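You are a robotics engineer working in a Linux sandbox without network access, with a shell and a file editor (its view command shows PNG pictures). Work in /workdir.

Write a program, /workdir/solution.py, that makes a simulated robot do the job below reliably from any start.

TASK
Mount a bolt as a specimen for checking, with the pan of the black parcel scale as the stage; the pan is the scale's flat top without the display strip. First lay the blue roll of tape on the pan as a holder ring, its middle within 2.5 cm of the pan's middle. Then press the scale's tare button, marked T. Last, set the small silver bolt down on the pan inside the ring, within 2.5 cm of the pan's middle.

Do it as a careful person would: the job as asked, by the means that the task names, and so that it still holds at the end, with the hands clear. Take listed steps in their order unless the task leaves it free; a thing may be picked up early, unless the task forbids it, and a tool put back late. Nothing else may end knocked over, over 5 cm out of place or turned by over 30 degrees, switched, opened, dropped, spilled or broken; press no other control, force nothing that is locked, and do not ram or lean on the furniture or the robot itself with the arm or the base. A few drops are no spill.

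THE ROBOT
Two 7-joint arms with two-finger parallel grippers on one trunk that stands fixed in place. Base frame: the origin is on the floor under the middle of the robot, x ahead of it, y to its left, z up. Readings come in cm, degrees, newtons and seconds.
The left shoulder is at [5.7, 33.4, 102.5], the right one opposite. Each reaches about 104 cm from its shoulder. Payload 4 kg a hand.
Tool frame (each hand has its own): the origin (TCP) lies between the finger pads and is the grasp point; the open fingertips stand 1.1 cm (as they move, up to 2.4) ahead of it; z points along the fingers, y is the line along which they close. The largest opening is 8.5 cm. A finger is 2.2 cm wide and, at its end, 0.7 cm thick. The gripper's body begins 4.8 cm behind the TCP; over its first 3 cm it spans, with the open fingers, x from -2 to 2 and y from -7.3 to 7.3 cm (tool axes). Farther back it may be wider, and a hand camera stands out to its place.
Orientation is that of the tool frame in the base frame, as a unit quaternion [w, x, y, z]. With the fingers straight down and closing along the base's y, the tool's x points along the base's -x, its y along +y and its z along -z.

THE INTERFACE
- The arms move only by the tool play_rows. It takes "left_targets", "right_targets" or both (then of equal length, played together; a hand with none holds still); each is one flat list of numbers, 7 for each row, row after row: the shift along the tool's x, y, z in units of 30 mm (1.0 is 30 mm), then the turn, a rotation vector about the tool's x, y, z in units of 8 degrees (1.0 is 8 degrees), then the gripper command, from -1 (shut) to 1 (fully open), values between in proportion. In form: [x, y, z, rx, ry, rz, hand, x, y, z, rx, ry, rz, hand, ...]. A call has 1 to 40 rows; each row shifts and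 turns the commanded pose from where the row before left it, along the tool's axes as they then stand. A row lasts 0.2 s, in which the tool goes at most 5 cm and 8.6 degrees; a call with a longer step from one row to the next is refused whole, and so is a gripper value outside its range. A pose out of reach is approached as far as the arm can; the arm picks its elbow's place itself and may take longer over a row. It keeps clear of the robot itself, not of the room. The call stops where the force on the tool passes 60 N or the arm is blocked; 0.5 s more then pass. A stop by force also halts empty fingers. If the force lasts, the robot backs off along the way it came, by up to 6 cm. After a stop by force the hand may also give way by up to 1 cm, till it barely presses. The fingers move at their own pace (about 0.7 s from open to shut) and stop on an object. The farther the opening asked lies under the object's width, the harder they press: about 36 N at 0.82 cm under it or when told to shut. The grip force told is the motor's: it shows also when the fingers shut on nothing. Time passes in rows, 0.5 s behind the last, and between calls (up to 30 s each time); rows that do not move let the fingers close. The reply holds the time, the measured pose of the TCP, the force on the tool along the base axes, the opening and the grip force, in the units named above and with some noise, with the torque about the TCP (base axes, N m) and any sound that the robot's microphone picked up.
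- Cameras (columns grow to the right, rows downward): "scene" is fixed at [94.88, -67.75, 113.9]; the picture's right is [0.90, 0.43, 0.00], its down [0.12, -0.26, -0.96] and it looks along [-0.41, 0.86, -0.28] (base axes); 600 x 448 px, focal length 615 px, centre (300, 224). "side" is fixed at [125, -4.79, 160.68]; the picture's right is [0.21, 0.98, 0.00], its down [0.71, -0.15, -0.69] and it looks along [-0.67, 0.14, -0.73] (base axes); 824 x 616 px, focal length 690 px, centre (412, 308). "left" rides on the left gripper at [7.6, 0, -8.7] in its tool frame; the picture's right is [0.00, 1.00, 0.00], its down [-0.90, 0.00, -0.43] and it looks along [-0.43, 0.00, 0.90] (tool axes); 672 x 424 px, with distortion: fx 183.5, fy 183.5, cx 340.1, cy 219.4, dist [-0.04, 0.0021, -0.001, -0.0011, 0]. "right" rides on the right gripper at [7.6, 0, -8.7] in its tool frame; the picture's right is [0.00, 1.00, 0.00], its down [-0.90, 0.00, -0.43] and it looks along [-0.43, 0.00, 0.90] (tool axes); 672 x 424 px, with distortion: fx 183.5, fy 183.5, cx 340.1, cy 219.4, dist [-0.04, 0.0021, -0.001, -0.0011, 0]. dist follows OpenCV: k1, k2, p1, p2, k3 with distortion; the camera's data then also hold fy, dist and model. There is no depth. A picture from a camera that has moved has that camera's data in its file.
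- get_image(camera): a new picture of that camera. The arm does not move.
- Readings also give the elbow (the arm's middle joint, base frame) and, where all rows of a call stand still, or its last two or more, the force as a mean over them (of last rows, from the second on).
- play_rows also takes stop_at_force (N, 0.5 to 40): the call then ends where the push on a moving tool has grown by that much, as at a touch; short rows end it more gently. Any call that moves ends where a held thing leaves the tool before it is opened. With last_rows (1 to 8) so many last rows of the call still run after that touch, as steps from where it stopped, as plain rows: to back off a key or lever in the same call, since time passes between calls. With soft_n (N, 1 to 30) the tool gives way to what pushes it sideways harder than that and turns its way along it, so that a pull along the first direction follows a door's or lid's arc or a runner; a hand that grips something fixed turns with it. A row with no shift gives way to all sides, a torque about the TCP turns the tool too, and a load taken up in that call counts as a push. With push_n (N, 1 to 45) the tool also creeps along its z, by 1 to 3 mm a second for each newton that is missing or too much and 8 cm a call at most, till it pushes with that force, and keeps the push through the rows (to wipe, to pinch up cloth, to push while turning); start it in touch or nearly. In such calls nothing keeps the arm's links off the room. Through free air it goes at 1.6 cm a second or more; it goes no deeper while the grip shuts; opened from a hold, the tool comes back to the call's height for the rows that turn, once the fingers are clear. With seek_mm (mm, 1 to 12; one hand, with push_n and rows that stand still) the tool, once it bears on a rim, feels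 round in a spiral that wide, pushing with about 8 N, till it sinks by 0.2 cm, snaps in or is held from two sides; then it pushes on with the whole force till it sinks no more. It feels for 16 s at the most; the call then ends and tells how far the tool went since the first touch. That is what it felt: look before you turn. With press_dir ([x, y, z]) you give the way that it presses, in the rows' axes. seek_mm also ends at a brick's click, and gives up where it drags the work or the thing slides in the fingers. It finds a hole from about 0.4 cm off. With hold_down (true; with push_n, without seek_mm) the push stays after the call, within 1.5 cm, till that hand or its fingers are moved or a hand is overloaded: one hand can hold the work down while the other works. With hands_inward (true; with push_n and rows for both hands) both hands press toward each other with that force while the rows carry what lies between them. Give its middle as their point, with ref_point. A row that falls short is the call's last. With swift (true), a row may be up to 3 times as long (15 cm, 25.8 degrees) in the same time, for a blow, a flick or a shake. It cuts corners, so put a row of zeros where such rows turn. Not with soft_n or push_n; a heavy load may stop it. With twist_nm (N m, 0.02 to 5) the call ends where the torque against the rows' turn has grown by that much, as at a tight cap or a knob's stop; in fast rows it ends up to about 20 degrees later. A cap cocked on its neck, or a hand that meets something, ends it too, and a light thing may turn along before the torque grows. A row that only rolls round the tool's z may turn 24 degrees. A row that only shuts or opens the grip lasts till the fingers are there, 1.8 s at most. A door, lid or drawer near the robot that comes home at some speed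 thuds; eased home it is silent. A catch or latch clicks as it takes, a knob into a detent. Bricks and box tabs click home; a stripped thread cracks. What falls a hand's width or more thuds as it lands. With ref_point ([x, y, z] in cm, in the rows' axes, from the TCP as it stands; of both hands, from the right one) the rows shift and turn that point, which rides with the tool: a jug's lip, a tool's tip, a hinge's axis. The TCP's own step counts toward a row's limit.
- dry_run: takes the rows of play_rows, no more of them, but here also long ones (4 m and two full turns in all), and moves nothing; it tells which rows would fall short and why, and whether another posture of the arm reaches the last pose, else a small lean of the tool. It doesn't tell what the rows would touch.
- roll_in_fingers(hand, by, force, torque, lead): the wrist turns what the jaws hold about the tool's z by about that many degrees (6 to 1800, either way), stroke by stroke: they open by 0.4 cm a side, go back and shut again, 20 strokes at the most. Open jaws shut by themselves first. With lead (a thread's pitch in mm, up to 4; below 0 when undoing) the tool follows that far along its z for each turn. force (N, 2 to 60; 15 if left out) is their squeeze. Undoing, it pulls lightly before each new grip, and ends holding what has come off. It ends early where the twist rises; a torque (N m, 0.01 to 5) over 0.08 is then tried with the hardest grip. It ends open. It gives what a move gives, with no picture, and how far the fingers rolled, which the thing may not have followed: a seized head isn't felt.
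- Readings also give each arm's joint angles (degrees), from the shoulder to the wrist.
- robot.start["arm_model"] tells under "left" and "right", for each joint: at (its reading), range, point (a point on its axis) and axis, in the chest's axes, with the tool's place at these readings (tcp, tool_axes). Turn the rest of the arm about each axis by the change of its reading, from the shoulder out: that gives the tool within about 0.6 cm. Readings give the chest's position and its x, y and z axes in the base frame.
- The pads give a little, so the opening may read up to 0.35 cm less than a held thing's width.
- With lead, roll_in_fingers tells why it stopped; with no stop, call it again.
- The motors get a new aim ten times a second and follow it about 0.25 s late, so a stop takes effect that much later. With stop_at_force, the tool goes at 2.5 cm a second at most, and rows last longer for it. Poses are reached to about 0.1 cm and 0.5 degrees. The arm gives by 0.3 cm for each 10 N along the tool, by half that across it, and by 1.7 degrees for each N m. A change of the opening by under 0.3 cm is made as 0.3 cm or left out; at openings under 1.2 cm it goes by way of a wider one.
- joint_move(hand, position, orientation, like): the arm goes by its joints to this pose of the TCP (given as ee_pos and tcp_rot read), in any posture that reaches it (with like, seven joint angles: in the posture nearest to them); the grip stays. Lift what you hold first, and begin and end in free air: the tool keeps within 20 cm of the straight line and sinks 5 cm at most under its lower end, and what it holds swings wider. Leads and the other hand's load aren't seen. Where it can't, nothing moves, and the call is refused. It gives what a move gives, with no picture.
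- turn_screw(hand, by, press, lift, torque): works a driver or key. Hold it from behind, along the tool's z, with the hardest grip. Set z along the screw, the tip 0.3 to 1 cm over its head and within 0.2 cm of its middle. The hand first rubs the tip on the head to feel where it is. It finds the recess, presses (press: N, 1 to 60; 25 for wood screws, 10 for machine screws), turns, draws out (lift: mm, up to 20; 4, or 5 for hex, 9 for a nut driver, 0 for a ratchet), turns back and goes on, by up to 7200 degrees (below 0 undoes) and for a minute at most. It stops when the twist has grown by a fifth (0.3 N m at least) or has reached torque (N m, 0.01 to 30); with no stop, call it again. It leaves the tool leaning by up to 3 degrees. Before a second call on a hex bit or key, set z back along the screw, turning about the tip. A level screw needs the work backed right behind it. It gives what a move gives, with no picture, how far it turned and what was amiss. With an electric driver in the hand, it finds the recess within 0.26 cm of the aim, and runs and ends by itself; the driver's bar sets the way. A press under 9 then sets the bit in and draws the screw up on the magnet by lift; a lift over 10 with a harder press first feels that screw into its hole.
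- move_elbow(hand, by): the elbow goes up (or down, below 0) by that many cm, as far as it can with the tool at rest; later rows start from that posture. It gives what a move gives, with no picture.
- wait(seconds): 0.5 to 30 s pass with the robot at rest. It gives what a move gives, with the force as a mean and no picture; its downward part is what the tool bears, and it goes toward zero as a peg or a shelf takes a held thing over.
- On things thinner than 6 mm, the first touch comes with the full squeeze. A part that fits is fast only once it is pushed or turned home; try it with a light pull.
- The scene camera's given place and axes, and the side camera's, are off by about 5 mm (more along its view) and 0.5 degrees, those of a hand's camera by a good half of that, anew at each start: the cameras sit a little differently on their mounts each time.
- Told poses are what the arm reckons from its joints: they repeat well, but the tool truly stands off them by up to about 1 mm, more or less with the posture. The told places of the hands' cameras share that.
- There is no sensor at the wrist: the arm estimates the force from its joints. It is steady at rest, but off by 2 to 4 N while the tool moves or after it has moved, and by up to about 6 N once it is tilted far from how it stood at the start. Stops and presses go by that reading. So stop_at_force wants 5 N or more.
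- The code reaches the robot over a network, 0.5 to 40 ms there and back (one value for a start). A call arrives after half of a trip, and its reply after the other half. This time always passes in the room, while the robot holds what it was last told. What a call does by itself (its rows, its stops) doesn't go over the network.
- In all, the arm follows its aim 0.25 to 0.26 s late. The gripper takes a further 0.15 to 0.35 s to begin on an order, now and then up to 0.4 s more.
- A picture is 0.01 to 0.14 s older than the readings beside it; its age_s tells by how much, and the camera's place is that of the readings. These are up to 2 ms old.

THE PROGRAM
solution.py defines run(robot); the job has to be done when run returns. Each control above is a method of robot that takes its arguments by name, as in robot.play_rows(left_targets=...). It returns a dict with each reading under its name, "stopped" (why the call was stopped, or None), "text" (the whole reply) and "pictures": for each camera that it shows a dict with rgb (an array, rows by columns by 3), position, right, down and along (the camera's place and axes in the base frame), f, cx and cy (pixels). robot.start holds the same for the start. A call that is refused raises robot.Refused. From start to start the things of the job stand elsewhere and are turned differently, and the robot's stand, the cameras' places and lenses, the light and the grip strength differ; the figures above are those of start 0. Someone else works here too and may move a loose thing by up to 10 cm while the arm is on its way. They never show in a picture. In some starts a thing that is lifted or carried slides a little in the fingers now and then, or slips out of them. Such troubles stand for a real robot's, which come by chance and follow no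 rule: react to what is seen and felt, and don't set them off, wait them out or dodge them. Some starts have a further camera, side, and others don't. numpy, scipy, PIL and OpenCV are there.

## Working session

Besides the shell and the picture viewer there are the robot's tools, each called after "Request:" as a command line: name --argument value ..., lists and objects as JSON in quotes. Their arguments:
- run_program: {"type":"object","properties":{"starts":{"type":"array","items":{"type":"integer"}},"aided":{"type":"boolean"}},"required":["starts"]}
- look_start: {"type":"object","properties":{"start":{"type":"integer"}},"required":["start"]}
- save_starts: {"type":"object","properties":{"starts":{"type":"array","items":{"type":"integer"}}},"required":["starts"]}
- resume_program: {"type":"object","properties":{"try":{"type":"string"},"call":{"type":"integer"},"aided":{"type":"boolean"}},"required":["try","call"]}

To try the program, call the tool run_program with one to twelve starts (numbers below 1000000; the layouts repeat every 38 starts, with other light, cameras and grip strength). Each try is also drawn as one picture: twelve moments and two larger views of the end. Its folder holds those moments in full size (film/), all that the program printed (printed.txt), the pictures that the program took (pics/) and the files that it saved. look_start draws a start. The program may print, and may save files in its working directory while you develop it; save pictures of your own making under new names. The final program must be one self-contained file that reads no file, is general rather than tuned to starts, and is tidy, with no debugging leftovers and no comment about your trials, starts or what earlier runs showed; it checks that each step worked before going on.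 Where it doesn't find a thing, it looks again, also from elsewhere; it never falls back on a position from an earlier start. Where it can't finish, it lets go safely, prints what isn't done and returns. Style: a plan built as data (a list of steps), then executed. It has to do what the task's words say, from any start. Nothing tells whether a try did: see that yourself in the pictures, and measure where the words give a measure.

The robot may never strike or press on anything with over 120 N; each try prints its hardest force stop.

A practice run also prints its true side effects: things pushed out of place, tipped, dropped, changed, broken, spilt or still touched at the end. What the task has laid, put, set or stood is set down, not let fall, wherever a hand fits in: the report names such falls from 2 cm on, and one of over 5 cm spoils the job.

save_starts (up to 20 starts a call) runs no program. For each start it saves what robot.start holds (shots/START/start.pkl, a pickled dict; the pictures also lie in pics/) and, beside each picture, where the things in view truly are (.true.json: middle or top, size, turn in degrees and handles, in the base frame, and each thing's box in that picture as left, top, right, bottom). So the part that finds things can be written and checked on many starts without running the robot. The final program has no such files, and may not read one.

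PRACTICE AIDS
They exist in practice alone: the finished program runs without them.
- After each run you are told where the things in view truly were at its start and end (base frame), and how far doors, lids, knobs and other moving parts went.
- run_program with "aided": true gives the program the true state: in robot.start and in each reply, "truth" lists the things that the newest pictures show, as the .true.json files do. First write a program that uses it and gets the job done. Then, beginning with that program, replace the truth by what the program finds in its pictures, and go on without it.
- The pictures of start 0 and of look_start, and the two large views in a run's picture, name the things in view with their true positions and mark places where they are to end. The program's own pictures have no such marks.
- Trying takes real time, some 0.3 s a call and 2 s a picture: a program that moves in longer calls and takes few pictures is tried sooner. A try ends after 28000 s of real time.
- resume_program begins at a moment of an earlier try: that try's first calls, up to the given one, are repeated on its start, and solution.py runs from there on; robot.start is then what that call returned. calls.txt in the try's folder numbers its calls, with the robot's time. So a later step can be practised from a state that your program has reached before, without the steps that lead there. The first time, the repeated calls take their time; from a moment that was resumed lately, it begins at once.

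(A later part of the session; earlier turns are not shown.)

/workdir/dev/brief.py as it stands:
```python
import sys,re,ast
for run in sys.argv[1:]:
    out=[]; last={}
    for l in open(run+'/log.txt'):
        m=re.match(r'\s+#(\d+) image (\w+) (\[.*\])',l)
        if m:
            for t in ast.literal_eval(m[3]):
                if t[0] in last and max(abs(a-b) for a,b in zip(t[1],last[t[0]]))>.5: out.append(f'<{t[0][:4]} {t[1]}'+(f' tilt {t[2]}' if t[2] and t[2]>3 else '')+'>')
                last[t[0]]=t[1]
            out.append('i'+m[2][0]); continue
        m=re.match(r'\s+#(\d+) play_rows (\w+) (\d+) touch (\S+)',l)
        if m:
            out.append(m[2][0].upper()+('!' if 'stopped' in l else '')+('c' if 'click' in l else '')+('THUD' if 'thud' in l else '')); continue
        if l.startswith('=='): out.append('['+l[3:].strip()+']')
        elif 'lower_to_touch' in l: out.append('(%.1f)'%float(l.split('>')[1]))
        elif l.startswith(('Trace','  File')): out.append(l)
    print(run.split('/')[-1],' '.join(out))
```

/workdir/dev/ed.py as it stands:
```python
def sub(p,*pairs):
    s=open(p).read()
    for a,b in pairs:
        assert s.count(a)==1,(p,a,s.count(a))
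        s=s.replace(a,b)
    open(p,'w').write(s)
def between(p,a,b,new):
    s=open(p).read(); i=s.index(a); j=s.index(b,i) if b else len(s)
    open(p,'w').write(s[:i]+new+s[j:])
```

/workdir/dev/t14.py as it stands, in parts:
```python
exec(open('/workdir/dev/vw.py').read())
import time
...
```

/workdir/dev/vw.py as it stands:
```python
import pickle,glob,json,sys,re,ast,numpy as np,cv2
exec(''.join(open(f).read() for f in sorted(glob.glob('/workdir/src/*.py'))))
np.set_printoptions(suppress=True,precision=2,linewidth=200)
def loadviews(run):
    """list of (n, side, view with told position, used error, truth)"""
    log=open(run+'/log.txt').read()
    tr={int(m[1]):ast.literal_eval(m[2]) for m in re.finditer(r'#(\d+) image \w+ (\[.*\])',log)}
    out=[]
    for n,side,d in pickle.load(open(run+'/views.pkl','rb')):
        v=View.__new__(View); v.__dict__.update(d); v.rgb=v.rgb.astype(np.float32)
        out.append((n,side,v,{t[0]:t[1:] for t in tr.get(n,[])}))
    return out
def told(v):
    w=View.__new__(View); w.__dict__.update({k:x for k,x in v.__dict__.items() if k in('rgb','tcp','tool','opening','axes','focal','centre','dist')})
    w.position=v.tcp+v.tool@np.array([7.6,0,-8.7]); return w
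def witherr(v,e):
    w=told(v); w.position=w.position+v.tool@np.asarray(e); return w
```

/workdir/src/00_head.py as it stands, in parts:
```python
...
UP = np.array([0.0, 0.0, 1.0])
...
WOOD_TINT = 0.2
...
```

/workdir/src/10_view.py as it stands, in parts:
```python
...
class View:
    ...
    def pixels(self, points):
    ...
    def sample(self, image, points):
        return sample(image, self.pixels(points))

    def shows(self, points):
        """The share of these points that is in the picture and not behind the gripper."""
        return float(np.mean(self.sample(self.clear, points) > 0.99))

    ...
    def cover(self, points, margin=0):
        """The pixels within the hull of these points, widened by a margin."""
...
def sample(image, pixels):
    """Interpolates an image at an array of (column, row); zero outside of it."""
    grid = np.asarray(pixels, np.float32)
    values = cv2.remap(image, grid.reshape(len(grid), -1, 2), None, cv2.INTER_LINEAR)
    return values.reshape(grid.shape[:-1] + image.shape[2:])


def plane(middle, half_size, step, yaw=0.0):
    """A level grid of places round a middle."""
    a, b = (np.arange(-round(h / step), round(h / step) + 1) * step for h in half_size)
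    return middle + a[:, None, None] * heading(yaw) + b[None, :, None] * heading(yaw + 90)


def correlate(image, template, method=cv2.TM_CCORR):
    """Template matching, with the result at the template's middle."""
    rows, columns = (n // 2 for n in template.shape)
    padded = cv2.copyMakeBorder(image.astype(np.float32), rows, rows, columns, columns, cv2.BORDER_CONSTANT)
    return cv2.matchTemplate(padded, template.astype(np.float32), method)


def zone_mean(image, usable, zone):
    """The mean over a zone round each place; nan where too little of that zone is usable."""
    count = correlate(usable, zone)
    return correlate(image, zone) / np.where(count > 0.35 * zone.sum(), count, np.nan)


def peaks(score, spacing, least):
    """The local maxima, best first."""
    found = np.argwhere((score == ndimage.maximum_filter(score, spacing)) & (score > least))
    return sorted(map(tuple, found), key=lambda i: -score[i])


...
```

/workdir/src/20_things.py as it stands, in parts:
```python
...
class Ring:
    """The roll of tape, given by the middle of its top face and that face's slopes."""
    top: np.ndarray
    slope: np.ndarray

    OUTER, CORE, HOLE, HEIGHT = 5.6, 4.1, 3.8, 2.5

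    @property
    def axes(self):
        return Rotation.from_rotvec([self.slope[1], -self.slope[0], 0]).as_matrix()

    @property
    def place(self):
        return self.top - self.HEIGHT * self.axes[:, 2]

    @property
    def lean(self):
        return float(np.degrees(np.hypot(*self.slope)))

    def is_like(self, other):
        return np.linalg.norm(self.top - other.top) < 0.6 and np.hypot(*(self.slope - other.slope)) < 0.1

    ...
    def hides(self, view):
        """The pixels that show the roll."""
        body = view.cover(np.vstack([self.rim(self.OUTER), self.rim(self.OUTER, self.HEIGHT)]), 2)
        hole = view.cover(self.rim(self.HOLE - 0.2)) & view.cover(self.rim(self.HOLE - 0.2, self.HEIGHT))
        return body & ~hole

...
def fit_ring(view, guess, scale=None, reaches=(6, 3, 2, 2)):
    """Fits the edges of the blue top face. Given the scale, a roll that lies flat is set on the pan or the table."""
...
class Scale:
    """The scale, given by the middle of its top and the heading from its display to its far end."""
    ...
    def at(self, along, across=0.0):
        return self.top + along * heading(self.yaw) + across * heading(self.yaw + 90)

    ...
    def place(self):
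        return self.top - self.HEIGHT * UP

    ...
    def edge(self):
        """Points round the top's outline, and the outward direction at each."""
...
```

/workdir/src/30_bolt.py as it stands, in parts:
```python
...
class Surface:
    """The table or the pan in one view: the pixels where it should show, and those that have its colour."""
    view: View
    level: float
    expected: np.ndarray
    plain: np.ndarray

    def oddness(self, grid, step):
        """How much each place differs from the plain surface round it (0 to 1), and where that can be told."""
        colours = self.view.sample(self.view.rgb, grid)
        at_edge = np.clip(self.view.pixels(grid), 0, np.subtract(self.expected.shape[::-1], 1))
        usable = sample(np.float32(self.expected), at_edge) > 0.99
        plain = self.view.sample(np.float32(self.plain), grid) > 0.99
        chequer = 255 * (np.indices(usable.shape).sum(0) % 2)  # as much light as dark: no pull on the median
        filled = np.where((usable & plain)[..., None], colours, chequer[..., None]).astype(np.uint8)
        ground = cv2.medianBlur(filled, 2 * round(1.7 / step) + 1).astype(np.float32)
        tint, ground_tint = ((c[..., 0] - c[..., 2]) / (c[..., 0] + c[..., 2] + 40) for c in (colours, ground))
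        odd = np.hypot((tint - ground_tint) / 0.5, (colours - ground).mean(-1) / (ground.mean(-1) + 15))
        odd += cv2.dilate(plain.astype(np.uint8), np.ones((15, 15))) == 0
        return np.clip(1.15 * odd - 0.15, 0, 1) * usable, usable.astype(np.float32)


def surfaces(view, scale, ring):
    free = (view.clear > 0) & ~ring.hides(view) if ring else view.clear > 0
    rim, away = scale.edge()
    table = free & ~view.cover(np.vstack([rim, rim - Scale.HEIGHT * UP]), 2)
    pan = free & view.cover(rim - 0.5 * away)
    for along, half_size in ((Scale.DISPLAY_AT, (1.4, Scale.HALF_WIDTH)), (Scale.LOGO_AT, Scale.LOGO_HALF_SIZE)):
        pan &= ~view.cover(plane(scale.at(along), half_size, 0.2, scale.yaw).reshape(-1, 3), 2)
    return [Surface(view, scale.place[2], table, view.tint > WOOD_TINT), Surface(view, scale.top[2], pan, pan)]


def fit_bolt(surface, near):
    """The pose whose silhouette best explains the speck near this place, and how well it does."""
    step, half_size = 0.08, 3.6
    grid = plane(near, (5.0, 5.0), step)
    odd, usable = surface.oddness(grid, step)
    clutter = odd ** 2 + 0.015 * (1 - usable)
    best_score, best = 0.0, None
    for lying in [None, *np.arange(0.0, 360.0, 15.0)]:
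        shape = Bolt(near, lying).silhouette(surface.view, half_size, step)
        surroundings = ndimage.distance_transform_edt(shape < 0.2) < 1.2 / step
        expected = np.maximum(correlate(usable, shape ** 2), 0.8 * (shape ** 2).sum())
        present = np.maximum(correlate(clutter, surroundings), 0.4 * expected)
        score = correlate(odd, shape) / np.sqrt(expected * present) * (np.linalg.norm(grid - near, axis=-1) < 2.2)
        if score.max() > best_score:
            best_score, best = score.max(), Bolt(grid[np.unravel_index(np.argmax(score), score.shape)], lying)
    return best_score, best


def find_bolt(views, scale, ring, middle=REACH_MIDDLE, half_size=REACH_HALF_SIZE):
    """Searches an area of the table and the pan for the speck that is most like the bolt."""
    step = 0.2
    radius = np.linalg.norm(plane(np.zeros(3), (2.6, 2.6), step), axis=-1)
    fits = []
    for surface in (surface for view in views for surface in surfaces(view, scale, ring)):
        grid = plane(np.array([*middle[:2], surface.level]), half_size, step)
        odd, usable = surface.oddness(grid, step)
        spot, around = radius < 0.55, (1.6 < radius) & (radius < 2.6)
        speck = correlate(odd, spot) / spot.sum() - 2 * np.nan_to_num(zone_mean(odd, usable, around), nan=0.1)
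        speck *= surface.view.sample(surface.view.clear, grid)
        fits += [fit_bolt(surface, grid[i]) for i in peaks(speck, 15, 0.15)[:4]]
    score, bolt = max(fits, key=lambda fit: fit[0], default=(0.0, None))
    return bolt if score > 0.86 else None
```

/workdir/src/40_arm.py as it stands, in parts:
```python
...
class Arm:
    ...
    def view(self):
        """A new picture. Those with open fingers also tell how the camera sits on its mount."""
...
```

Request:
run_program --starts '[62,63,64,65,66,67,68,69]' --aided true

```text
start 62: the program ran to its end; ended at 99 s after 66 calls; force stops 0; side effects: none; picture: runs/009_start62/film.png
truly, at the start (base frame, cm): masking tape middle [60.0, 13.0, 81.2], turned -90.0 degrees; parcel scale pan top [66.8, -7.0, 81.8], turned -90.0 degrees; parcel scale tare button middle [56.4, -12.5, 81.9], slid to -0.0 (shut 0.0, open 0.2); bolt middle [60.0, -24.0, 81.0], turned -90.0 degrees; parcel scale middle [65.0, -7.0, 80.9], turned -90.0 degrees; packing slip middle [78.5, -24.5, 80.0], turned -87.0 degrees; ink pad middle [83.0, -38.5, 80.8], turned -90.0 degrees; marker pen middle [86.5, -24.5, 80.9], turned -82.0 degrees
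truly, at the end (base frame, cm): masking tape middle [66.9, -7.0, 83.0], turned -103.0 degrees; parcel scale pan top [66.8, -7.0, 81.8], turned -90.0 degrees; parcel scale tare button middle [56.4, -12.5, 81.9], slid to -0.0 (shut 0.0, open 0.2); bolt middle [67.1, -7.1, 82.3], turned -58.0 degrees; parcel scale middle [65.0, -7.0, 80.9], turned -90.0 degrees; navy box lid middle [79.9, 28.2, 83.9], turned to -0.0 degrees (shut 0.0, open 150.0); packing slip middle [78.5, -24.5, 80.0], turned -87.0 degrees; navy box middle [80.1, 28.2, 82.0], turned -88.0 degrees; ink pad middle [83.0, -38.5, 80.8], turned -90.0 degrees; nut middle [80.1, 42.0, 80.9], turned 167.0 degrees; nut middle [80.4, 44.9, 80.9], turned 11.0 degrees; paint brush middle [82.6, 40.1, 83.2], turned -165.0 degrees; nut middle [80.6, 44.0, 80.4], turned -154.0 degrees; nut middle [82.2, 43.1, 80.7], turned 26.0 degrees
truly, parts that move: parcel scale tare button slides from 0 (shut) to 2 (open) mm: -0 at the start, -0 to 1.2 on the way, -0 at the end; navy box lid turns from 0 (shut) to 150 (open) degrees: -0 at the start, -0 to -0 on the way, -0 at the end
scen Ring 0.54
lay ring: dev drop
scen Bolt 0.67
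set bolt: dev drop
Done: the ring is 0.3 cm and the bolt 0.4 cm from the middle of the tared pan.

start 63: the program ran to its end; ended at 95 s after 65 calls; force stops 0; side effects: none; picture: runs/009_start63/film.png
truly, at the start (base frame, cm): masking tape middle [60.0, 28.0, 81.2], turned -90.0 degrees; parcel scale pan top [66.8, 8.0, 81.8], turned -90.0 degrees; parcel scale tare button middle [56.4, 2.5, 81.9], slid to -0.0 (shut 0.0, open 0.2); bolt middle [60.0, -9.0, 81.0], turned -90.0 degrees; parcel scale middle [65.0, 8.0, 80.9], turned -90.0 degrees; packing slip middle [78.5, -9.5, 80.0], turned -87.0 degrees; ink pad middle [83.0, -23.5, 80.8], turned -90.0 degrees; marker pen middle [86.5, -9.5, 80.9], turned -82.0 degrees; cardboard offcut middle [77.5, 20.0, 80.1], turned -80.0 degrees; navy box lid middle [79.9, 43.2, 83.9], turned to -0.0 degrees (shut 0.0, open 150.0); navy box middle [80.1, 43.2, 82.0], turned -88.0 degrees
truly, at the end (base frame, cm): masking tape middle [66.9, 8.0, 83.0], turned -110.0 degrees; parcel scale pan top [66.8, 8.0, 81.8], turned -90.0 degrees; parcel scale tare button middle [56.4, 2.5, 81.9], slid to -0.0 (shut 0.0, open 0.2); bolt middle [66.9, 8.1, 82.8], turned -80.0 degrees; parcel scale middle [65.0, 8.0, 80.9], turned -90.0 degrees; cardboard offcut middle [77.5, 20.0, 80.1], turned -80.0 degrees; navy box lid middle [79.9, 43.2, 83.9], turned to -0.0 degrees (shut 0.0, open 150.0); ink pad middle [83.0, -23.5, 80.8], turned -90.0 degrees; navy box middle [80.1, 43.2, 82.0], turned -88.0 degrees; cardboard offcut middle [83.6, 19.8, 80.1], turned 15.0 degrees; packing slip middle [78.5, -9.5, 80.0], turned -87.0 degrees
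truly, parts that move: parcel scale tare button slides from 0 (shut) to 2 (open) mm: -0 at the start, -0 to 1.6 on the way, -0 at the end; navy box lid turns from 0 (shut) to 150 (open) degrees: -0 at the start, -0 to -0 on the way, -0 at the end
scen Ring 0.57
lay ring: dev drop
scen Bolt 0.23
set bolt: dev drop
Done: the ring is 0.4 cm and the bolt 0.3 cm from the middle of the tared pan.

start 64: the program ran to its end; ended at 93 s after 65 calls; force stops 0; side effects: none; picture: runs/009_start64/film.png
truly, at the start (base frame, cm): masking tape middle [65.0, 28.0, 81.2], turned -90.0 degrees; parcel scale pan top [71.8, 8.0, 81.8], turned -90.0 degrees; parcel scale tare button middle [61.4, 2.5, 81.9], slid to -0.0 (shut 0.0, open 0.2); bolt middle [65.0, -9.0, 81.0], turned -90.0 degrees; parcel scale middle [70.0, 8.0, 80.9], turned -90.0 degrees; packing slip middle [83.5, -9.5, 80.0], turned -87.0 degrees; ink pad middle [88.0, -23.5, 80.8], turned -90.0 degrees
truly, at the end (base frame, cm): masking tape middle [71.7, 8.1, 83.0], turned -116.0 degrees; parcel scale pan top [71.8, 8.0, 81.8], turned -90.0 degrees; parcel scale tare button middle [61.4, 2.5, 81.9], slid to -0.0 (shut 0.0, open 0.2); bolt middle [71.8, 8.1, 82.8], turned -112.0 degrees; parcel scale middle [70.0, 8.0, 80.9], turned -90.0 degrees; cardboard offcut middle [82.5, 20.0, 80.1], turned -80.0 degrees; navy box lid middle [84.9, 43.2, 83.9], turned to -0.0 degrees (shut 0.0, open 150.0)
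truly, parts that move: parcel scale tare button slides from 0 (shut) to 2 (open) mm: -0 at the start, -0 to 1 on the way, -0 at the end; navy box lid turns from 0 (shut) to 150 (open) degrees: -0 at the start, -0 to -0 on the way, -0 at the end
scen Ring 0.68
lay ring: dev drop
scen Bolt 0.67
set bolt: dev drop
Done: the ring is 0.0 cm and the bolt 0.3 cm from the middle of the tared pan.

start 65: the program ran to its end; ended at 94 s after 65 calls; force stops 0; side effects: none; picture: runs/009_start65/film.png
truly, at the start (base frame, cm): masking tape middle [60.0, 13.0, 81.2], turned -90.0 degrees; parcel scale pan top [66.8, -7.0, 81.8], turned -90.0 degrees; parcel scale tare button middle [56.4, -12.5, 81.9], slid to -0.0 (shut 0.0, open 0.2); bolt middle [60.0, -24.0, 81.0], turned -90.0 degrees; parcel scale middle [65.0, -7.0, 80.9], turned -90.0 degrees; packing slip middle [78.5, -24.5, 80.0], turned -87.0 degrees; cardboard offcut middle [77.5, 5.0, 80.1], turned -80.0 degrees; ink pad middle [83.0, -38.5, 80.8], turned -90.0 degrees
truly, at the end (base frame, cm): masking tape middle [66.9, -7.1, 83.0], turned -108.0 degrees; parcel scale pan top [66.8, -7.0, 81.8], turned -90.0 degrees; parcel scale tare button middle [56.4, -12.5, 81.9], slid to -0.0 (shut 0.0, open 0.2); bolt middle [66.9, -7.1, 82.8], turned -110.0 degrees; parcel scale middle [65.0, -7.0, 80.9], turned -90.0 degrees; navy box lid middle [79.9, 28.2, 83.9], turned to -0.0 degrees (shut 0.0, open 150.0); packing slip middle [78.5, -24.5, 80.0], turned -87.0 degrees; navy box middle [80.1, 28.2, 82.0], turned -88.0 degrees; nut middle [80.1, 42.0, 80.9], turned 167.0 degrees; ink pad middle [83.0, -38.5, 80.8], turned -90.0 degrees; paint brush middle [82.6, 40.1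, 83.2], turned -165.0 degrees; nut middle [80.6, 44.0, 80.4], turned -154.0 degrees
truly, parts that move: parcel scale tare button slides from 0 (shut) to 2 (open) mm: -0 at the start, -0 to 0.9 on the way, -0 at the end; navy box lid turns from 0 (shut) to 150 (open) degrees: -0 at the start, -0 to -0 on the way, -0 at the end
scen Ring 0.34
lay ring: dev drop
scen Bolt 0.28
set bolt: dev drop
Done: the ring is 0.2 cm and the bolt 0.2 cm from the middle of the tared pan.

start 66: the program ran to its end; ended at 104 s after 72 calls; force stops 0; side effects: none; picture: runs/009_start66/film.png
truly, at the start (base frame, cm): masking tape middle [65.0, 28.0, 81.2], turned -90.0 degrees; parcel scale pan top [71.8, 8.0, 81.8], turned -90.0 degrees; parcel scale tare button middle [61.4, 2.5, 81.9], slid to -0.0 (shut 0.0, open 0.2); bolt middle [65.0, -9.0, 81.0], turned -90.0 degrees; parcel scale middle [70.0, 8.0, 80.9], turned -90.0 degrees; cardboard offcut middle [82.5, 20.0, 80.1], turned -80.0 degrees; navy box lid middle [84.9, 43.2, 83.9], turned to -0.0 degrees (shut 0.0, open 150.0)
truly, at the end (base frame, cm): masking tape middle [71.8, 8.1, 83.0], turned -111.0 degrees; parcel scale pan top [71.8, 8.0, 81.8], turned -90.0 degrees; parcel scale tare button middle [61.4, 2.5, 81.9], slid to -0.0 (shut 0.0, open 0.2); bolt middle [71.9, 8.1, 82.8], turned -114.0 degrees; parcel scale middle [70.0, 8.0, 80.9], turned -90.0 degrees; cardboard offcut middle [82.5, 20.0, 80.1], turned -80.0 degrees; navy box lid middle [84.9, 43.2, 83.9], turned to -0.0 degrees (shut 0.0, open 150.0)
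truly, parts that move: parcel scale tare button slides from 0 (shut) to 2 (open) mm: -0 at the start, -0 to 1.6 on the way, -0 at the end; navy box lid turns from 0 (shut) to 150 (open) degrees: -0 at the start, -0 to -0 on the way, -0 at the end
scen Ring 0.51
lay ring: dev drop
scen Bolt 0.61
set bolt: dev drop
Done: the ring is 0.1 cm and the bolt 0.3 cm from the middle of the tared pan.

start 67: the program ran to its end; ended at 110 s after 77 calls; force stops 0; side effects: none; picture: runs/009_start67/film.png
truly, at the start (base frame, cm): masking tape middle [75.0, 13.0, 81.2], turned -90.0 degrees; parcel scale pan top [81.8, -7.0, 81.8], turned -90.0 degrees; parcel scale tare button middle [71.4, -12.5, 81.9], slid to -0.0 (shut 0.0, open 0.2); bolt middle [75.0, -24.0, 81.0], turned -90.0 degrees
truly, at the end (base frame, cm): masking tape middle [81.9, -6.9, 83.0], turned -102.0 degrees; parcel scale pan top [81.8, -7.0, 81.8], turned -90.0 degrees; parcel scale tare button middle [71.4, -12.5, 81.9], slid to -0.0 (shut 0.0, open 0.2); bolt middle [81.8, -6.9, 82.8], turned -129.0 degrees
truly, parts that move: parcel scale tare button slides from 0 (shut) to 2 (open) mm: -0 at the start, -0 to 1.4 on the way, -0 at the end; navy box lid turns from 0 (shut) to 150 (open) degrees: -0 at the start, -0 to -0 on the way, -0 at the end
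scen Ring 0.68
lay ring: dev drop
scen Bolt 0.52
set bolt: dev drop
Done: the ring is 0.3 cm and the bolt 0.2 cm from the middle of the tared pan.

start 68: the program ran to its end; ended at 190 s after 142 calls; force stops 0; side effects: none; picture: runs/009_start68/film.png
truly, at the start (base frame, cm): masking tape middle [70.0, 28.0, 81.2], turned -90.0 degrees; parcel scale pan top [76.8, 8.0, 81.8], turned -90.0 degrees; parcel scale tare button middle [66.4, 2.5, 81.9], slid to -0.0 (shut 0.0, open 0.2); bolt middle [70.0, -9.0, 81.0], turned -90.0 degrees; parcel scale middle [75.0, 8.0, 80.9], turned -90.0 degrees; packing slip middle [88.5, -9.5, 80.0], turned -87.0 degrees
truly, at the end (base frame, cm): masking tape middle [76.9, 8.1, 83.0], turned -106.0 degrees; parcel scale pan top [76.8, 8.0, 81.8], turned -90.0 degrees; parcel scale tare button middle [66.4, 2.5, 81.9], slid to -0.0 (shut 0.0, open 0.2); bolt middle [75.0, 4.1, 85.3], turned -102.0 degrees; parcel scale middle [75.0, 8.0, 80.9], turned -90.0 degrees
truly, parts that move: parcel scale tare button slides from 0 (shut) to 2 (open) mm: -0 at the start, -0 to 0.9 on the way, -0 at the end; navy box lid turns from 0 (shut) to 150 (open) degrees: -0 at the start, -0 to -0 on the way, -0 at the end
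scen Ring 0.66
lay ring: dev drop
scen Bolt 0.81
set bolt: dev drop
set bolt: the bolt is not to be seen
set bolt: the bolt is not to be seen
set bolt: the bolt is not to be seen
set bolt: the bolt is not to be seen
set bolt: the bolt is not to be seen
set bolt: the bolt is not to be seen
Not done: set the bolt down inside the ring

start 69: the program ran to its end; ended at 112 s after 85 calls; force stops 0; side effects: bolt was let fall 4 cm into its place; picture: runs/009_start69/film.png
truly, at the start (base frame, cm): masking tape middle [70.0, 13.0, 81.2], turned -90.0 degrees; parcel scale pan top [76.8, -7.0, 81.8], turned -90.0 degrees; parcel scale tare button middle [66.4, -12.5, 81.9], slid to -0.0 (shut 0.0, open 0.2); bolt middle [70.0, -24.0, 81.0], turned -90.0 degrees; parcel scale middle [75.0, -7.0, 80.9], turned -90.0 degrees; packing slip middle [88.5, -24.5, 80.0], turned -87.0 degrees; ink pad middle [93.0, -38.5, 80.8], turned -90.0 degrees; navy box lid middle [89.9, 28.2, 83.9], turned to -0.0 degrees (shut 0.0, open 150.0)
truly, at the end (base frame, cm): masking tape middle [76.8, -6.9, 83.0], turned -92.0 degrees; parcel scale pan top [76.8, -7.0, 81.8], turned -90.0 degrees; parcel scale tare button middle [66.4, -12.5, 81.9], slid to -0.0 (shut 0.0, open 0.2); bolt middle [78.8, -8.5, 82.3], turned -41.0 degrees; parcel scale middle [75.0, -7.0, 80.9], turned -90.0 degrees
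truly, parts that move: parcel scale tare button slides from 0 (shut) to 2 (open) mm: -0 at the start, -0 to 1.6 on the way, -0 at the end; navy box lid turns from 0 (shut) to 150 (open) degrees: -0 at the start, -0 to -0 on the way, -0 at the end
scen Ring 0.41
lay ring: dev drop
lay ring: stopped in row 7 (left hand): the held thing left the tool
scen Bolt 0.81
set bolt: dev drop
set bolt: there is no room to take the bolt
set bolt: there is no room to take the bolt
set bolt: there is no room to take the bolt
set bolt: there is no room to take the bolt
set bolt: there is no room to take the bolt
set bolt: there is no room to take the bolt
Not done: set the bolt down inside the ring
```

```bash
cd /workdir && python dev/brief.py runs/009_start6[2-7] | sed 's/\[survey\] il ir //' | cut -c1-700; cat > dev/t12.py <<'EOF'
exec(open('/workdir/dev/vw.py').read())
A=[(n,v) for n,s,v,T in loadviews('runs/009_start68') if 'bolt' in T and abs(T['bolt'][0][2]-85.3)<.1][:6]
B=[(n,v) for n,s,v,T in loadviews('runs/009_start69')][-2:]
tiles=[]
for (n,v),c in zip(A+B,[(76.8,8,84)]*6+[(76.8,-7,84)]*2):
    u,w=v.pixels(np.array(c)); im=cv2.getRectSubPix(v.rgb.astype(np.uint8),(150,150),(u,w)); im=cv2.resize(im,None,fx=2.2,fy=2.2,interpolation=cv2.INTER_CUBIC)
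    cv2.putText(im,str(n),(5,20),0,.7,(255,255,255),2); tiles.append(im)
cv2.imwrite('v/a.png',np.vstack([np.hstack(tiles[:4]),np.hstack(tiles[4:])])[...,::-1])
EOF
python dev/t12.py; grep spot_bolt runs/009_start69/log.txt | tail -2
```

```text
009_start62 [lay_ring] L il L il L L L <mask [60.1, 12.9, 82.8]> il L L [FAILED] [let_go] L L [lay_ring] L <mask [63.2, 4.2, 82.5] tilt 13> il L il L L L <mask [63.1, 4.2, 85.7] tilt 13> il L <mask [66.7, -6.9, 85.3]> il L! (0.1) L L L <mask [66.9, -7.0, 83.0]> il [press_tare] L il L il L!c (-0.3) L L il [set_bolt] L R ir R ir R R R R [FAILED] [let_go] R R [set_bolt] R <bolt [65.8, -17.6, 80.5] tilt 100> ir R ir R! (-0.2) R R R <bolt [67.0, -7.1, 85.6] tilt 100> ir R! (0.0) R R R <bolt [67.1, -7.1, 82.3] tilt 100> ir [withdraw] R ir
009_start63 [lay_ring] L il L il L L L <mask [60.0, 27.9, 82.9]> il L L [FAILED] [let_go] L L [lay_ring] L <mask [63.9, 19.4, 82.4] tilt 13> il L il L L L <mask [63.9, 19.4, 85.4] tilt 13> il L <mask [66.9, 7.8, 85.4]> il L! (0.2) L L L <mask [66.9, 8.0, 83.0]> il [press_tare] L il L il L!c (-0.3) L L il [set_bolt] L il L R ir R R R R [FAILED] [let_go] R R [set_bolt] R <bolt [61.6, -4.9, 81.0]> ir R ir R R R <bolt [66.9, 7.9, 86.2]> ir R! (-0.1) R R R <bolt [66.9, 8.1, 82.8]> ir [withdraw] R il
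009_start64 [lay_ring] L il L il L L L <mask [64.9, 28.0, 82.7]> il L L [FAILED] [let_go] L L [lay_ring] L <mask [68.9, 15.7, 83.0]> il L il L L L <mask [69.0, 15.7, 84.2]> il L <mask [71.8, 8.0, 84.4]> il L! (-0.0) L L L <mask [71.7, 8.1, 83.0]> il [press_tare] L il L il L!c (-0.2) L L il [set_bolt] L il L R ir R R R R [FAILED] [let_go] R R [set_bolt] R <bolt [68.9, 1.4, 82.8]> ir R ir R R R <bolt [71.6, 8.0, 86.2]> ir R! (-0.1) R R R <bolt [71.8, 8.1, 82.8]> ir [withdraw] R il
009_start65 [lay_ring] L il L il L L L <mask [60.1, 12.9, 82.7]> il L L [FAILED] [let_go] L L [lay_ring] L <mask [61.0, 9.9, 81.2]> il L il L L L <mask [61.1, 9.7, 82.7]> il L <mask [66.9, -6.8, 84.2]> il L! (0.0) L L L <mask [66.9, -7.1, 83.0]> il [press_tare] L il L il L!c (-0.2) L L il [set_bolt] L R ir R ir R R R R [FAILED] [let_go] R R [set_bolt] R <bolt [62.0, -19.0, 81.0]> ir R ir R R R <bolt [66.9, -7.0, 86.1]> ir R! (0.0) R R R <bolt [66.9, -7.1, 82.8]> ir [withdraw] R ir
009_start66 [lay_ring] L il L <mask [57.8, 25.4, 81.2]> il L L il L il L il L L L <mask [57.7, 25.3, 82.8]> il L L [FAILED] [let_go] L L [lay_ring] L <mask [64.3, 18.9, 82.5] tilt 14> il L il L L L <mask [64.2, 18.8, 85.7] tilt 14> il L <mask [71.8, 8.0, 85.7]> il L! (-0.0) L L L <mask [71.8, 8.1, 83.0]> il [press_tare] L il L il L!c (-0.2) L L il [set_bolt] L il L R ir R R R R [FAILED] [let_go] R R [set_bolt] R <bolt [68.9, 1.0, 82.8]> ir R ir R R R <bolt [71.9, 8.0, 86.2]> ir R! (-0.1) R R R <bolt [71.9, 8.1, 82.8]> ir [withdraw] R il
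009_start67 [lay_ring] L il L il L L L <mask [75.1, 13.1, 82.8]> il L L [FAILED] [let_go] L L! (1.3) L L [lay_ring] L <mask [75.1, 12.8, 81.2]> il L il L L L <mask [75.0, 12.9, 82.7]> il L <mask [81.7, -6.9, 84.2]> il L! (0.1) L L L <mask [81.9, -6.9, 83.0]> il [press_tare] L il L il L!c (-0.3) L L il [set_bolt] L R ir R ir R R R R [FAILED] [let_go] R R [set_bolt] R <bolt [78.8, -14.9, 82.8]> ir R ir R R ir R ir R R ir R ir R R R <bolt [81.8, -6.9, 86.2]> ir R! (-0.1) R R R <bolt [81.8, -6.9, 82.8]> ir [withdraw] R ir
    spot_bolt -> Bolt[78.85 -8.45 81.98] 210.0
    spot_bolt -> Bolt[78.85 -8.45 82.01] 210.0
```

View /workdir/v/a.png

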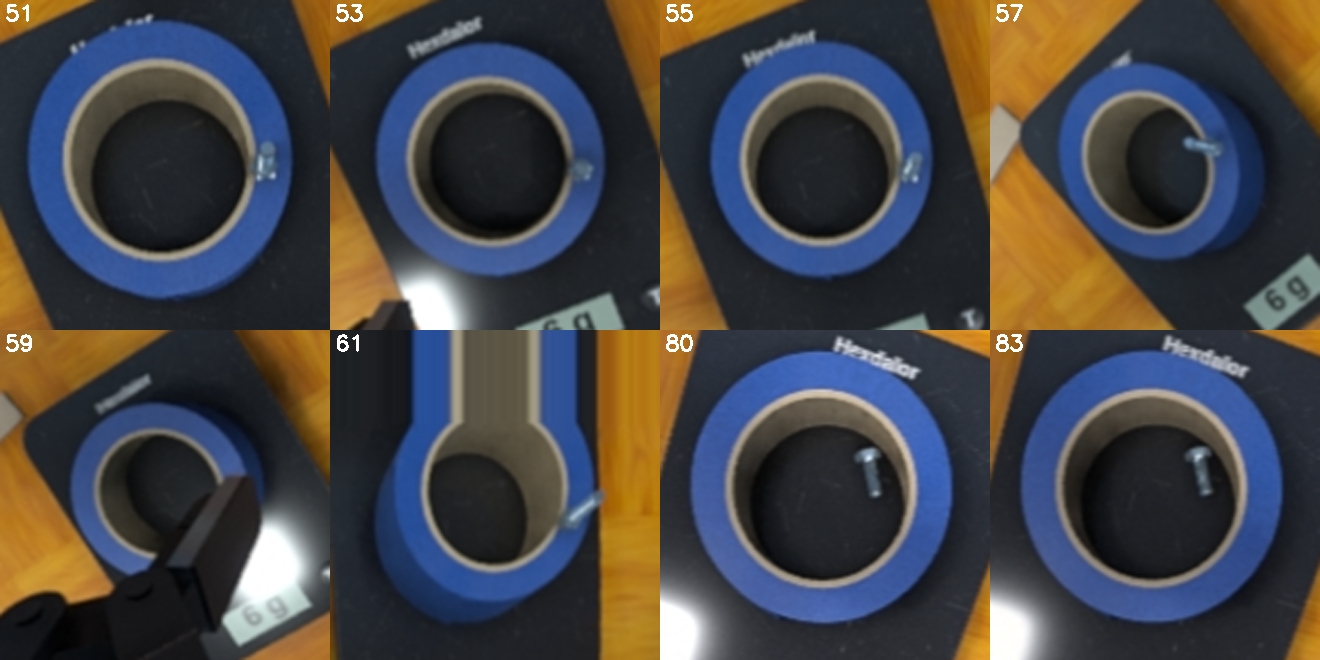

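```bash
cd /workdir && python - <<'EOF'
exec(open('dev/ed.py').read())
between('src/30_bolt.py','def surfaces(','def fit_bolt(','''def surfaces(view, scale, ring):
    """The table, the pan and the top of the ring."""
    clear = view.clear > 0
    free = clear & ~ring.hides(view) if ring else clear
    rim, away = scale.edge()
    table = free & ~view.cover(np.vstack([rim, rim - Scale.HEIGHT * UP]), 2)
    yield Surface(view, scale.place[2], table, view.tint > WOOD_TINT)
    pan = free & view.cover(rim - 0.5 * away)
    for along, half_size in ((Scale.DISPLAY_AT, (1.4, Scale.HALF_WIDTH)), (Scale.LOGO_AT, Scale.LOGO_HALF_SIZE)):
        pan &= ~view.cover(plane(scale.at(along), half_size, 0.2, scale.yaw).reshape(-1, 3), 2)
    yield Surface(view, scale.top[2], pan, pan)
    if ring and ring.is_level:
        top = clear & view.cover(ring.rim(Ring.OUTER - 0.1)) & ~view.cover(ring.rim(Ring.CORE + 0.05))
        yield Surface(view, ring.top[2], top, top)


''')
sub('src/30_bolt.py',('"""The table or the pan in one view:','"""A level surface in one view:'),
('Searches an area of the table and the pan for','Searches an area for'))
sub('src/20_things.py',('''    def is_like(self, other):
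        return np.linalg.norm(self.top''','''    @property
    def is_level(self):
        return self.lean < 4

    def is_like(self, other):
        return np.linalg.norm(self.top'''))
EOF
cat > dev/t15.py <<'EOF'
exec(open('/workdir/dev/vw.py').read())
def scores(v,sc,ring):
    step=.2; radius = np.linalg.norm(plane(np.zeros(3), (2.6, 2.6), step), axis=-1); out=[]
    surface=list(surfaces(v,sc,ring))[2]
    grid = plane(np.array([*ring.top[:2], surface.level]), (8,8), step)
    odd, usable = surface.oddness(grid, step)
    spot, around = radius < 0.55, (1.6 < radius) & (radius < 2.6)
    speck = correlate(odd, spot) / spot.sum() - 2 * np.nan_to_num(zone_mean(odd, usable, around), nan=0.1)
    speck *= v.sample(v.clear, grid)
    return speck.max(),[fit_bolt(surface, grid[i]) for i in peaks(speck, 15, 0.05)[:4]],odd
F=[];tiles=[]
for run in ['runs/009_start68']+sorted(glob.glob('runs/008_*')):
    for n,s,v,T in loadviews(run)[:24]:
        if 'masking' not in T or 'parcel ' not in T or T['masking'][1]: continue
        c=np.array(T['masking'][0]); sc=Scale(np.array(T['parcel '][0])+[0,0,.9],0.)
        r=fit_ring(v,Ring(c+[0,0,1.25],np.zeros(2)),sc)
        if not r or not r.is_level: continue
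        m,f,odd=scores(v,sc,r); best=max(f,key=lambda x:x[0],default=(0,None))
        if 'bolt' in T and abs(T['bolt'][0][2]-85.3)<.1: print(run,n,round(m,2),best); tiles.append(odd)
        else: F.append((round(float(best[0]),2),round(float(m),2),run[-7:],n))
print(sorted(F)[::-1][:8],len(F))
cv2.imwrite('v/a.png',cv2.resize(np.hstack(tiles[:6])*255,None,fx=2.5,fy=2.5))
EOF
python dev/t15.py
```

```text
runs/009_start68 51 0.2 (np.float32(0.74108833), Bolt(place=array([74.92,  4.21, 84.3 ]), lying=None))
runs/009_start68 53 0.07 (np.float32(0.48568243), Bolt(place=array([74.98,  4.13, 84.3 ]), lying=None))
runs/009_start68 55 0.22 (np.float32(0.7388618), Bolt(place=array([74.97,  4.21, 84.3 ]), lying=None))
runs/009_start68 57 -0.0 (0, None)
runs/009_start68 59 -0.0 (0, None)
runs/009_start68 61 0.38 (np.float32(0.75956255), Bolt(place=array([75.32,  3.57, 84.3 ]), lying=np.float64(300.0)))
runs/009_start68 63 0.15 (np.float32(0.4410207), Bolt(place=array([75.06,  3.69, 84.3 ]), lying=np.float64(285.0)))
runs/009_start68 66 0.16 (np.float32(0.6751427), Bolt(place=array([74.9 ,  4.22, 84.3 ]), lying=None))
runs/009_start68 68 0.09 (np.float32(0.5317219), Bolt(place=array([74.96,  4.13, 84.3 ]), lying=None))
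[(0.79, 0.24, 'start56', 36), (0.79, 0.21, 'start54', 30), (0.79, 0.21, 'start52', 36), (0.79, 0.2, 'start58', 30), (0.79, 0.19, 'start50', 41), (0.79, 0.16, 'start51', 30), (0.77, 0.18, 'start59', 30), (0.75, 0.24, 'start53', 38)] 180[ WARN:0@6.911] global loadsave.cpp:1063 imwrite_ Unsupported depth image for selected encoder is fallbacked to CV_8U.
```

```bash
cd /workdir && cat > dev/t16.py <<'EOF'
exec(open('/workdir/dev/vw.py').read())
tiles=[]
for run,ns in (('runs/009_start68',(51,53,55,66)),('runs/008_start56',(36,)),('runs/008_start54',(30,))):
    for n,s,v,T in loadviews(run):
        if n not in ns: continue
        c=np.array(T['masking'][0]); sc=Scale(np.array(T['parcel '][0])+[0,0,.9],0.)
        r=fit_ring(v,Ring(c+[0,0,1.25],np.zeros(2)),sc)
        S=list(surfaces(v,sc,r))[2]; g=plane(r.top,(7,7),.065); odd,us=S.oddness(g,.065)
        col=v.sample(v.rgb,g)
        tiles.append(np.vstack([col,np.dstack([odd*255,odd*255,odd*175+80*us])]))
cv2.imwrite('v/a.png',np.hstack(tiles)[...,::-1].astype(np.uint8))
EOF
python dev/t16.py
```

```text
(no output)
```

View /workdir/v/a.png

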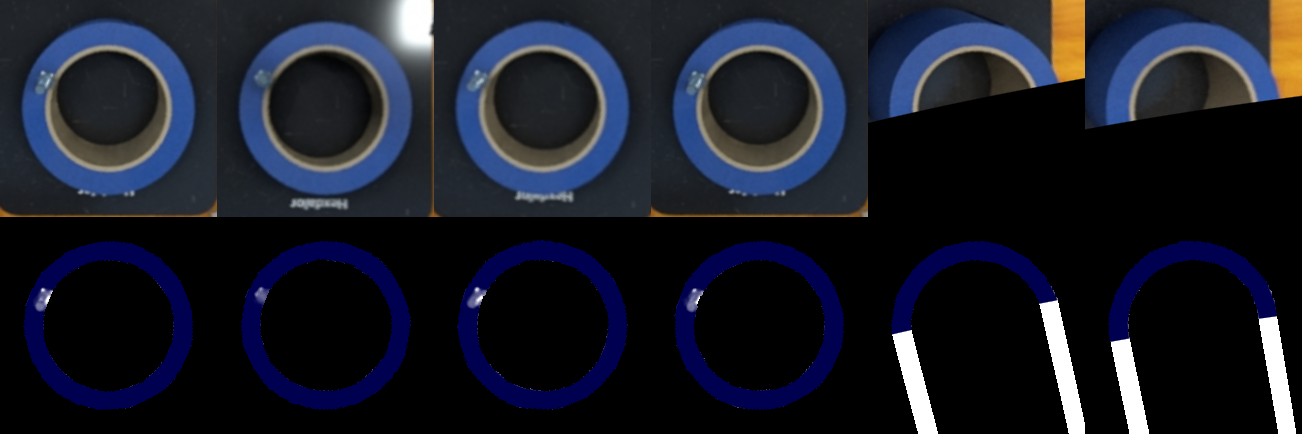

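```bash
cd /workdir && python - <<'EOF'
exec(open('dev/ed.py').read())
sub('src/30_bolt.py',
("    plain: np.ndarray\n\n","    plain: np.ndarray\n    allowance: float = 0.0  # added to the score of a bolt here, where the surface is too narrow to show all of it\n\n"),
("    if ring and ring.is_level:\n","    if ring and ring.is_level and view.shows(ring.rim(Ring.OUTER)) == 1:\n"),
("ring.top[2], top, top)","ring.top[2], top, top, 0.22)"),
("    return best_score, best\n","    return best_score + surface.allowance, best\n"))
s=open('dev/t15.py').read()
s=s.replace("if not r or not r.is_level: continue","if not r or len(list(surfaces(v,sc,r)))<3: continue").replace("peaks(speck, 15, 0.05)","peaks(speck, 15, 0.1)")
open('dev/t15.py','w').write(s)
EOF
python dev/t15.py 2>&1 | cut -c1-300
```

```text
[ WARN:0@4.954] global loadsave.cpp:1063 imwrite_ Unsupported depth image for selected encoder is fallbacked to CV_8U.
runs/009_start68 51 0.2 (np.float32(0.9610883), Bolt(place=array([74.92,  4.21, 84.3 ]), lying=None))
runs/009_start68 53 0.07 (0, None)
runs/009_start68 55 0.22 (np.float32(0.9588618), Bolt(place=array([74.97,  4.21, 84.3 ]), lying=None))
runs/009_start68 57 -0.0 (0, None)
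runs/009_start68 63 0.15 (np.float32(0.6610207), Bolt(place=array([75.06,  3.69, 84.3 ]), lying=np.float64(285.0)))
runs/009_start68 66 0.16 (np.float32(0.8951427), Bolt(place=array([74.9 ,  4.22, 84.3 ]), lying=None))
runs/009_start68 68 0.09 (0, None)
[(0.65, 0.13, 'start59', 3), (0.0, 0.09, 'start55', 4), (0.0, 0.09, 'start55', 3), (0.0, 0.08, 'start51', 4), (0.0, 0.05, 'start59', 4), (0.0, 0.04, 'start68', 4), (0.0, 0.04, 'start52', 3), (0.0, 0.0, 'start68', 41)] 127
```

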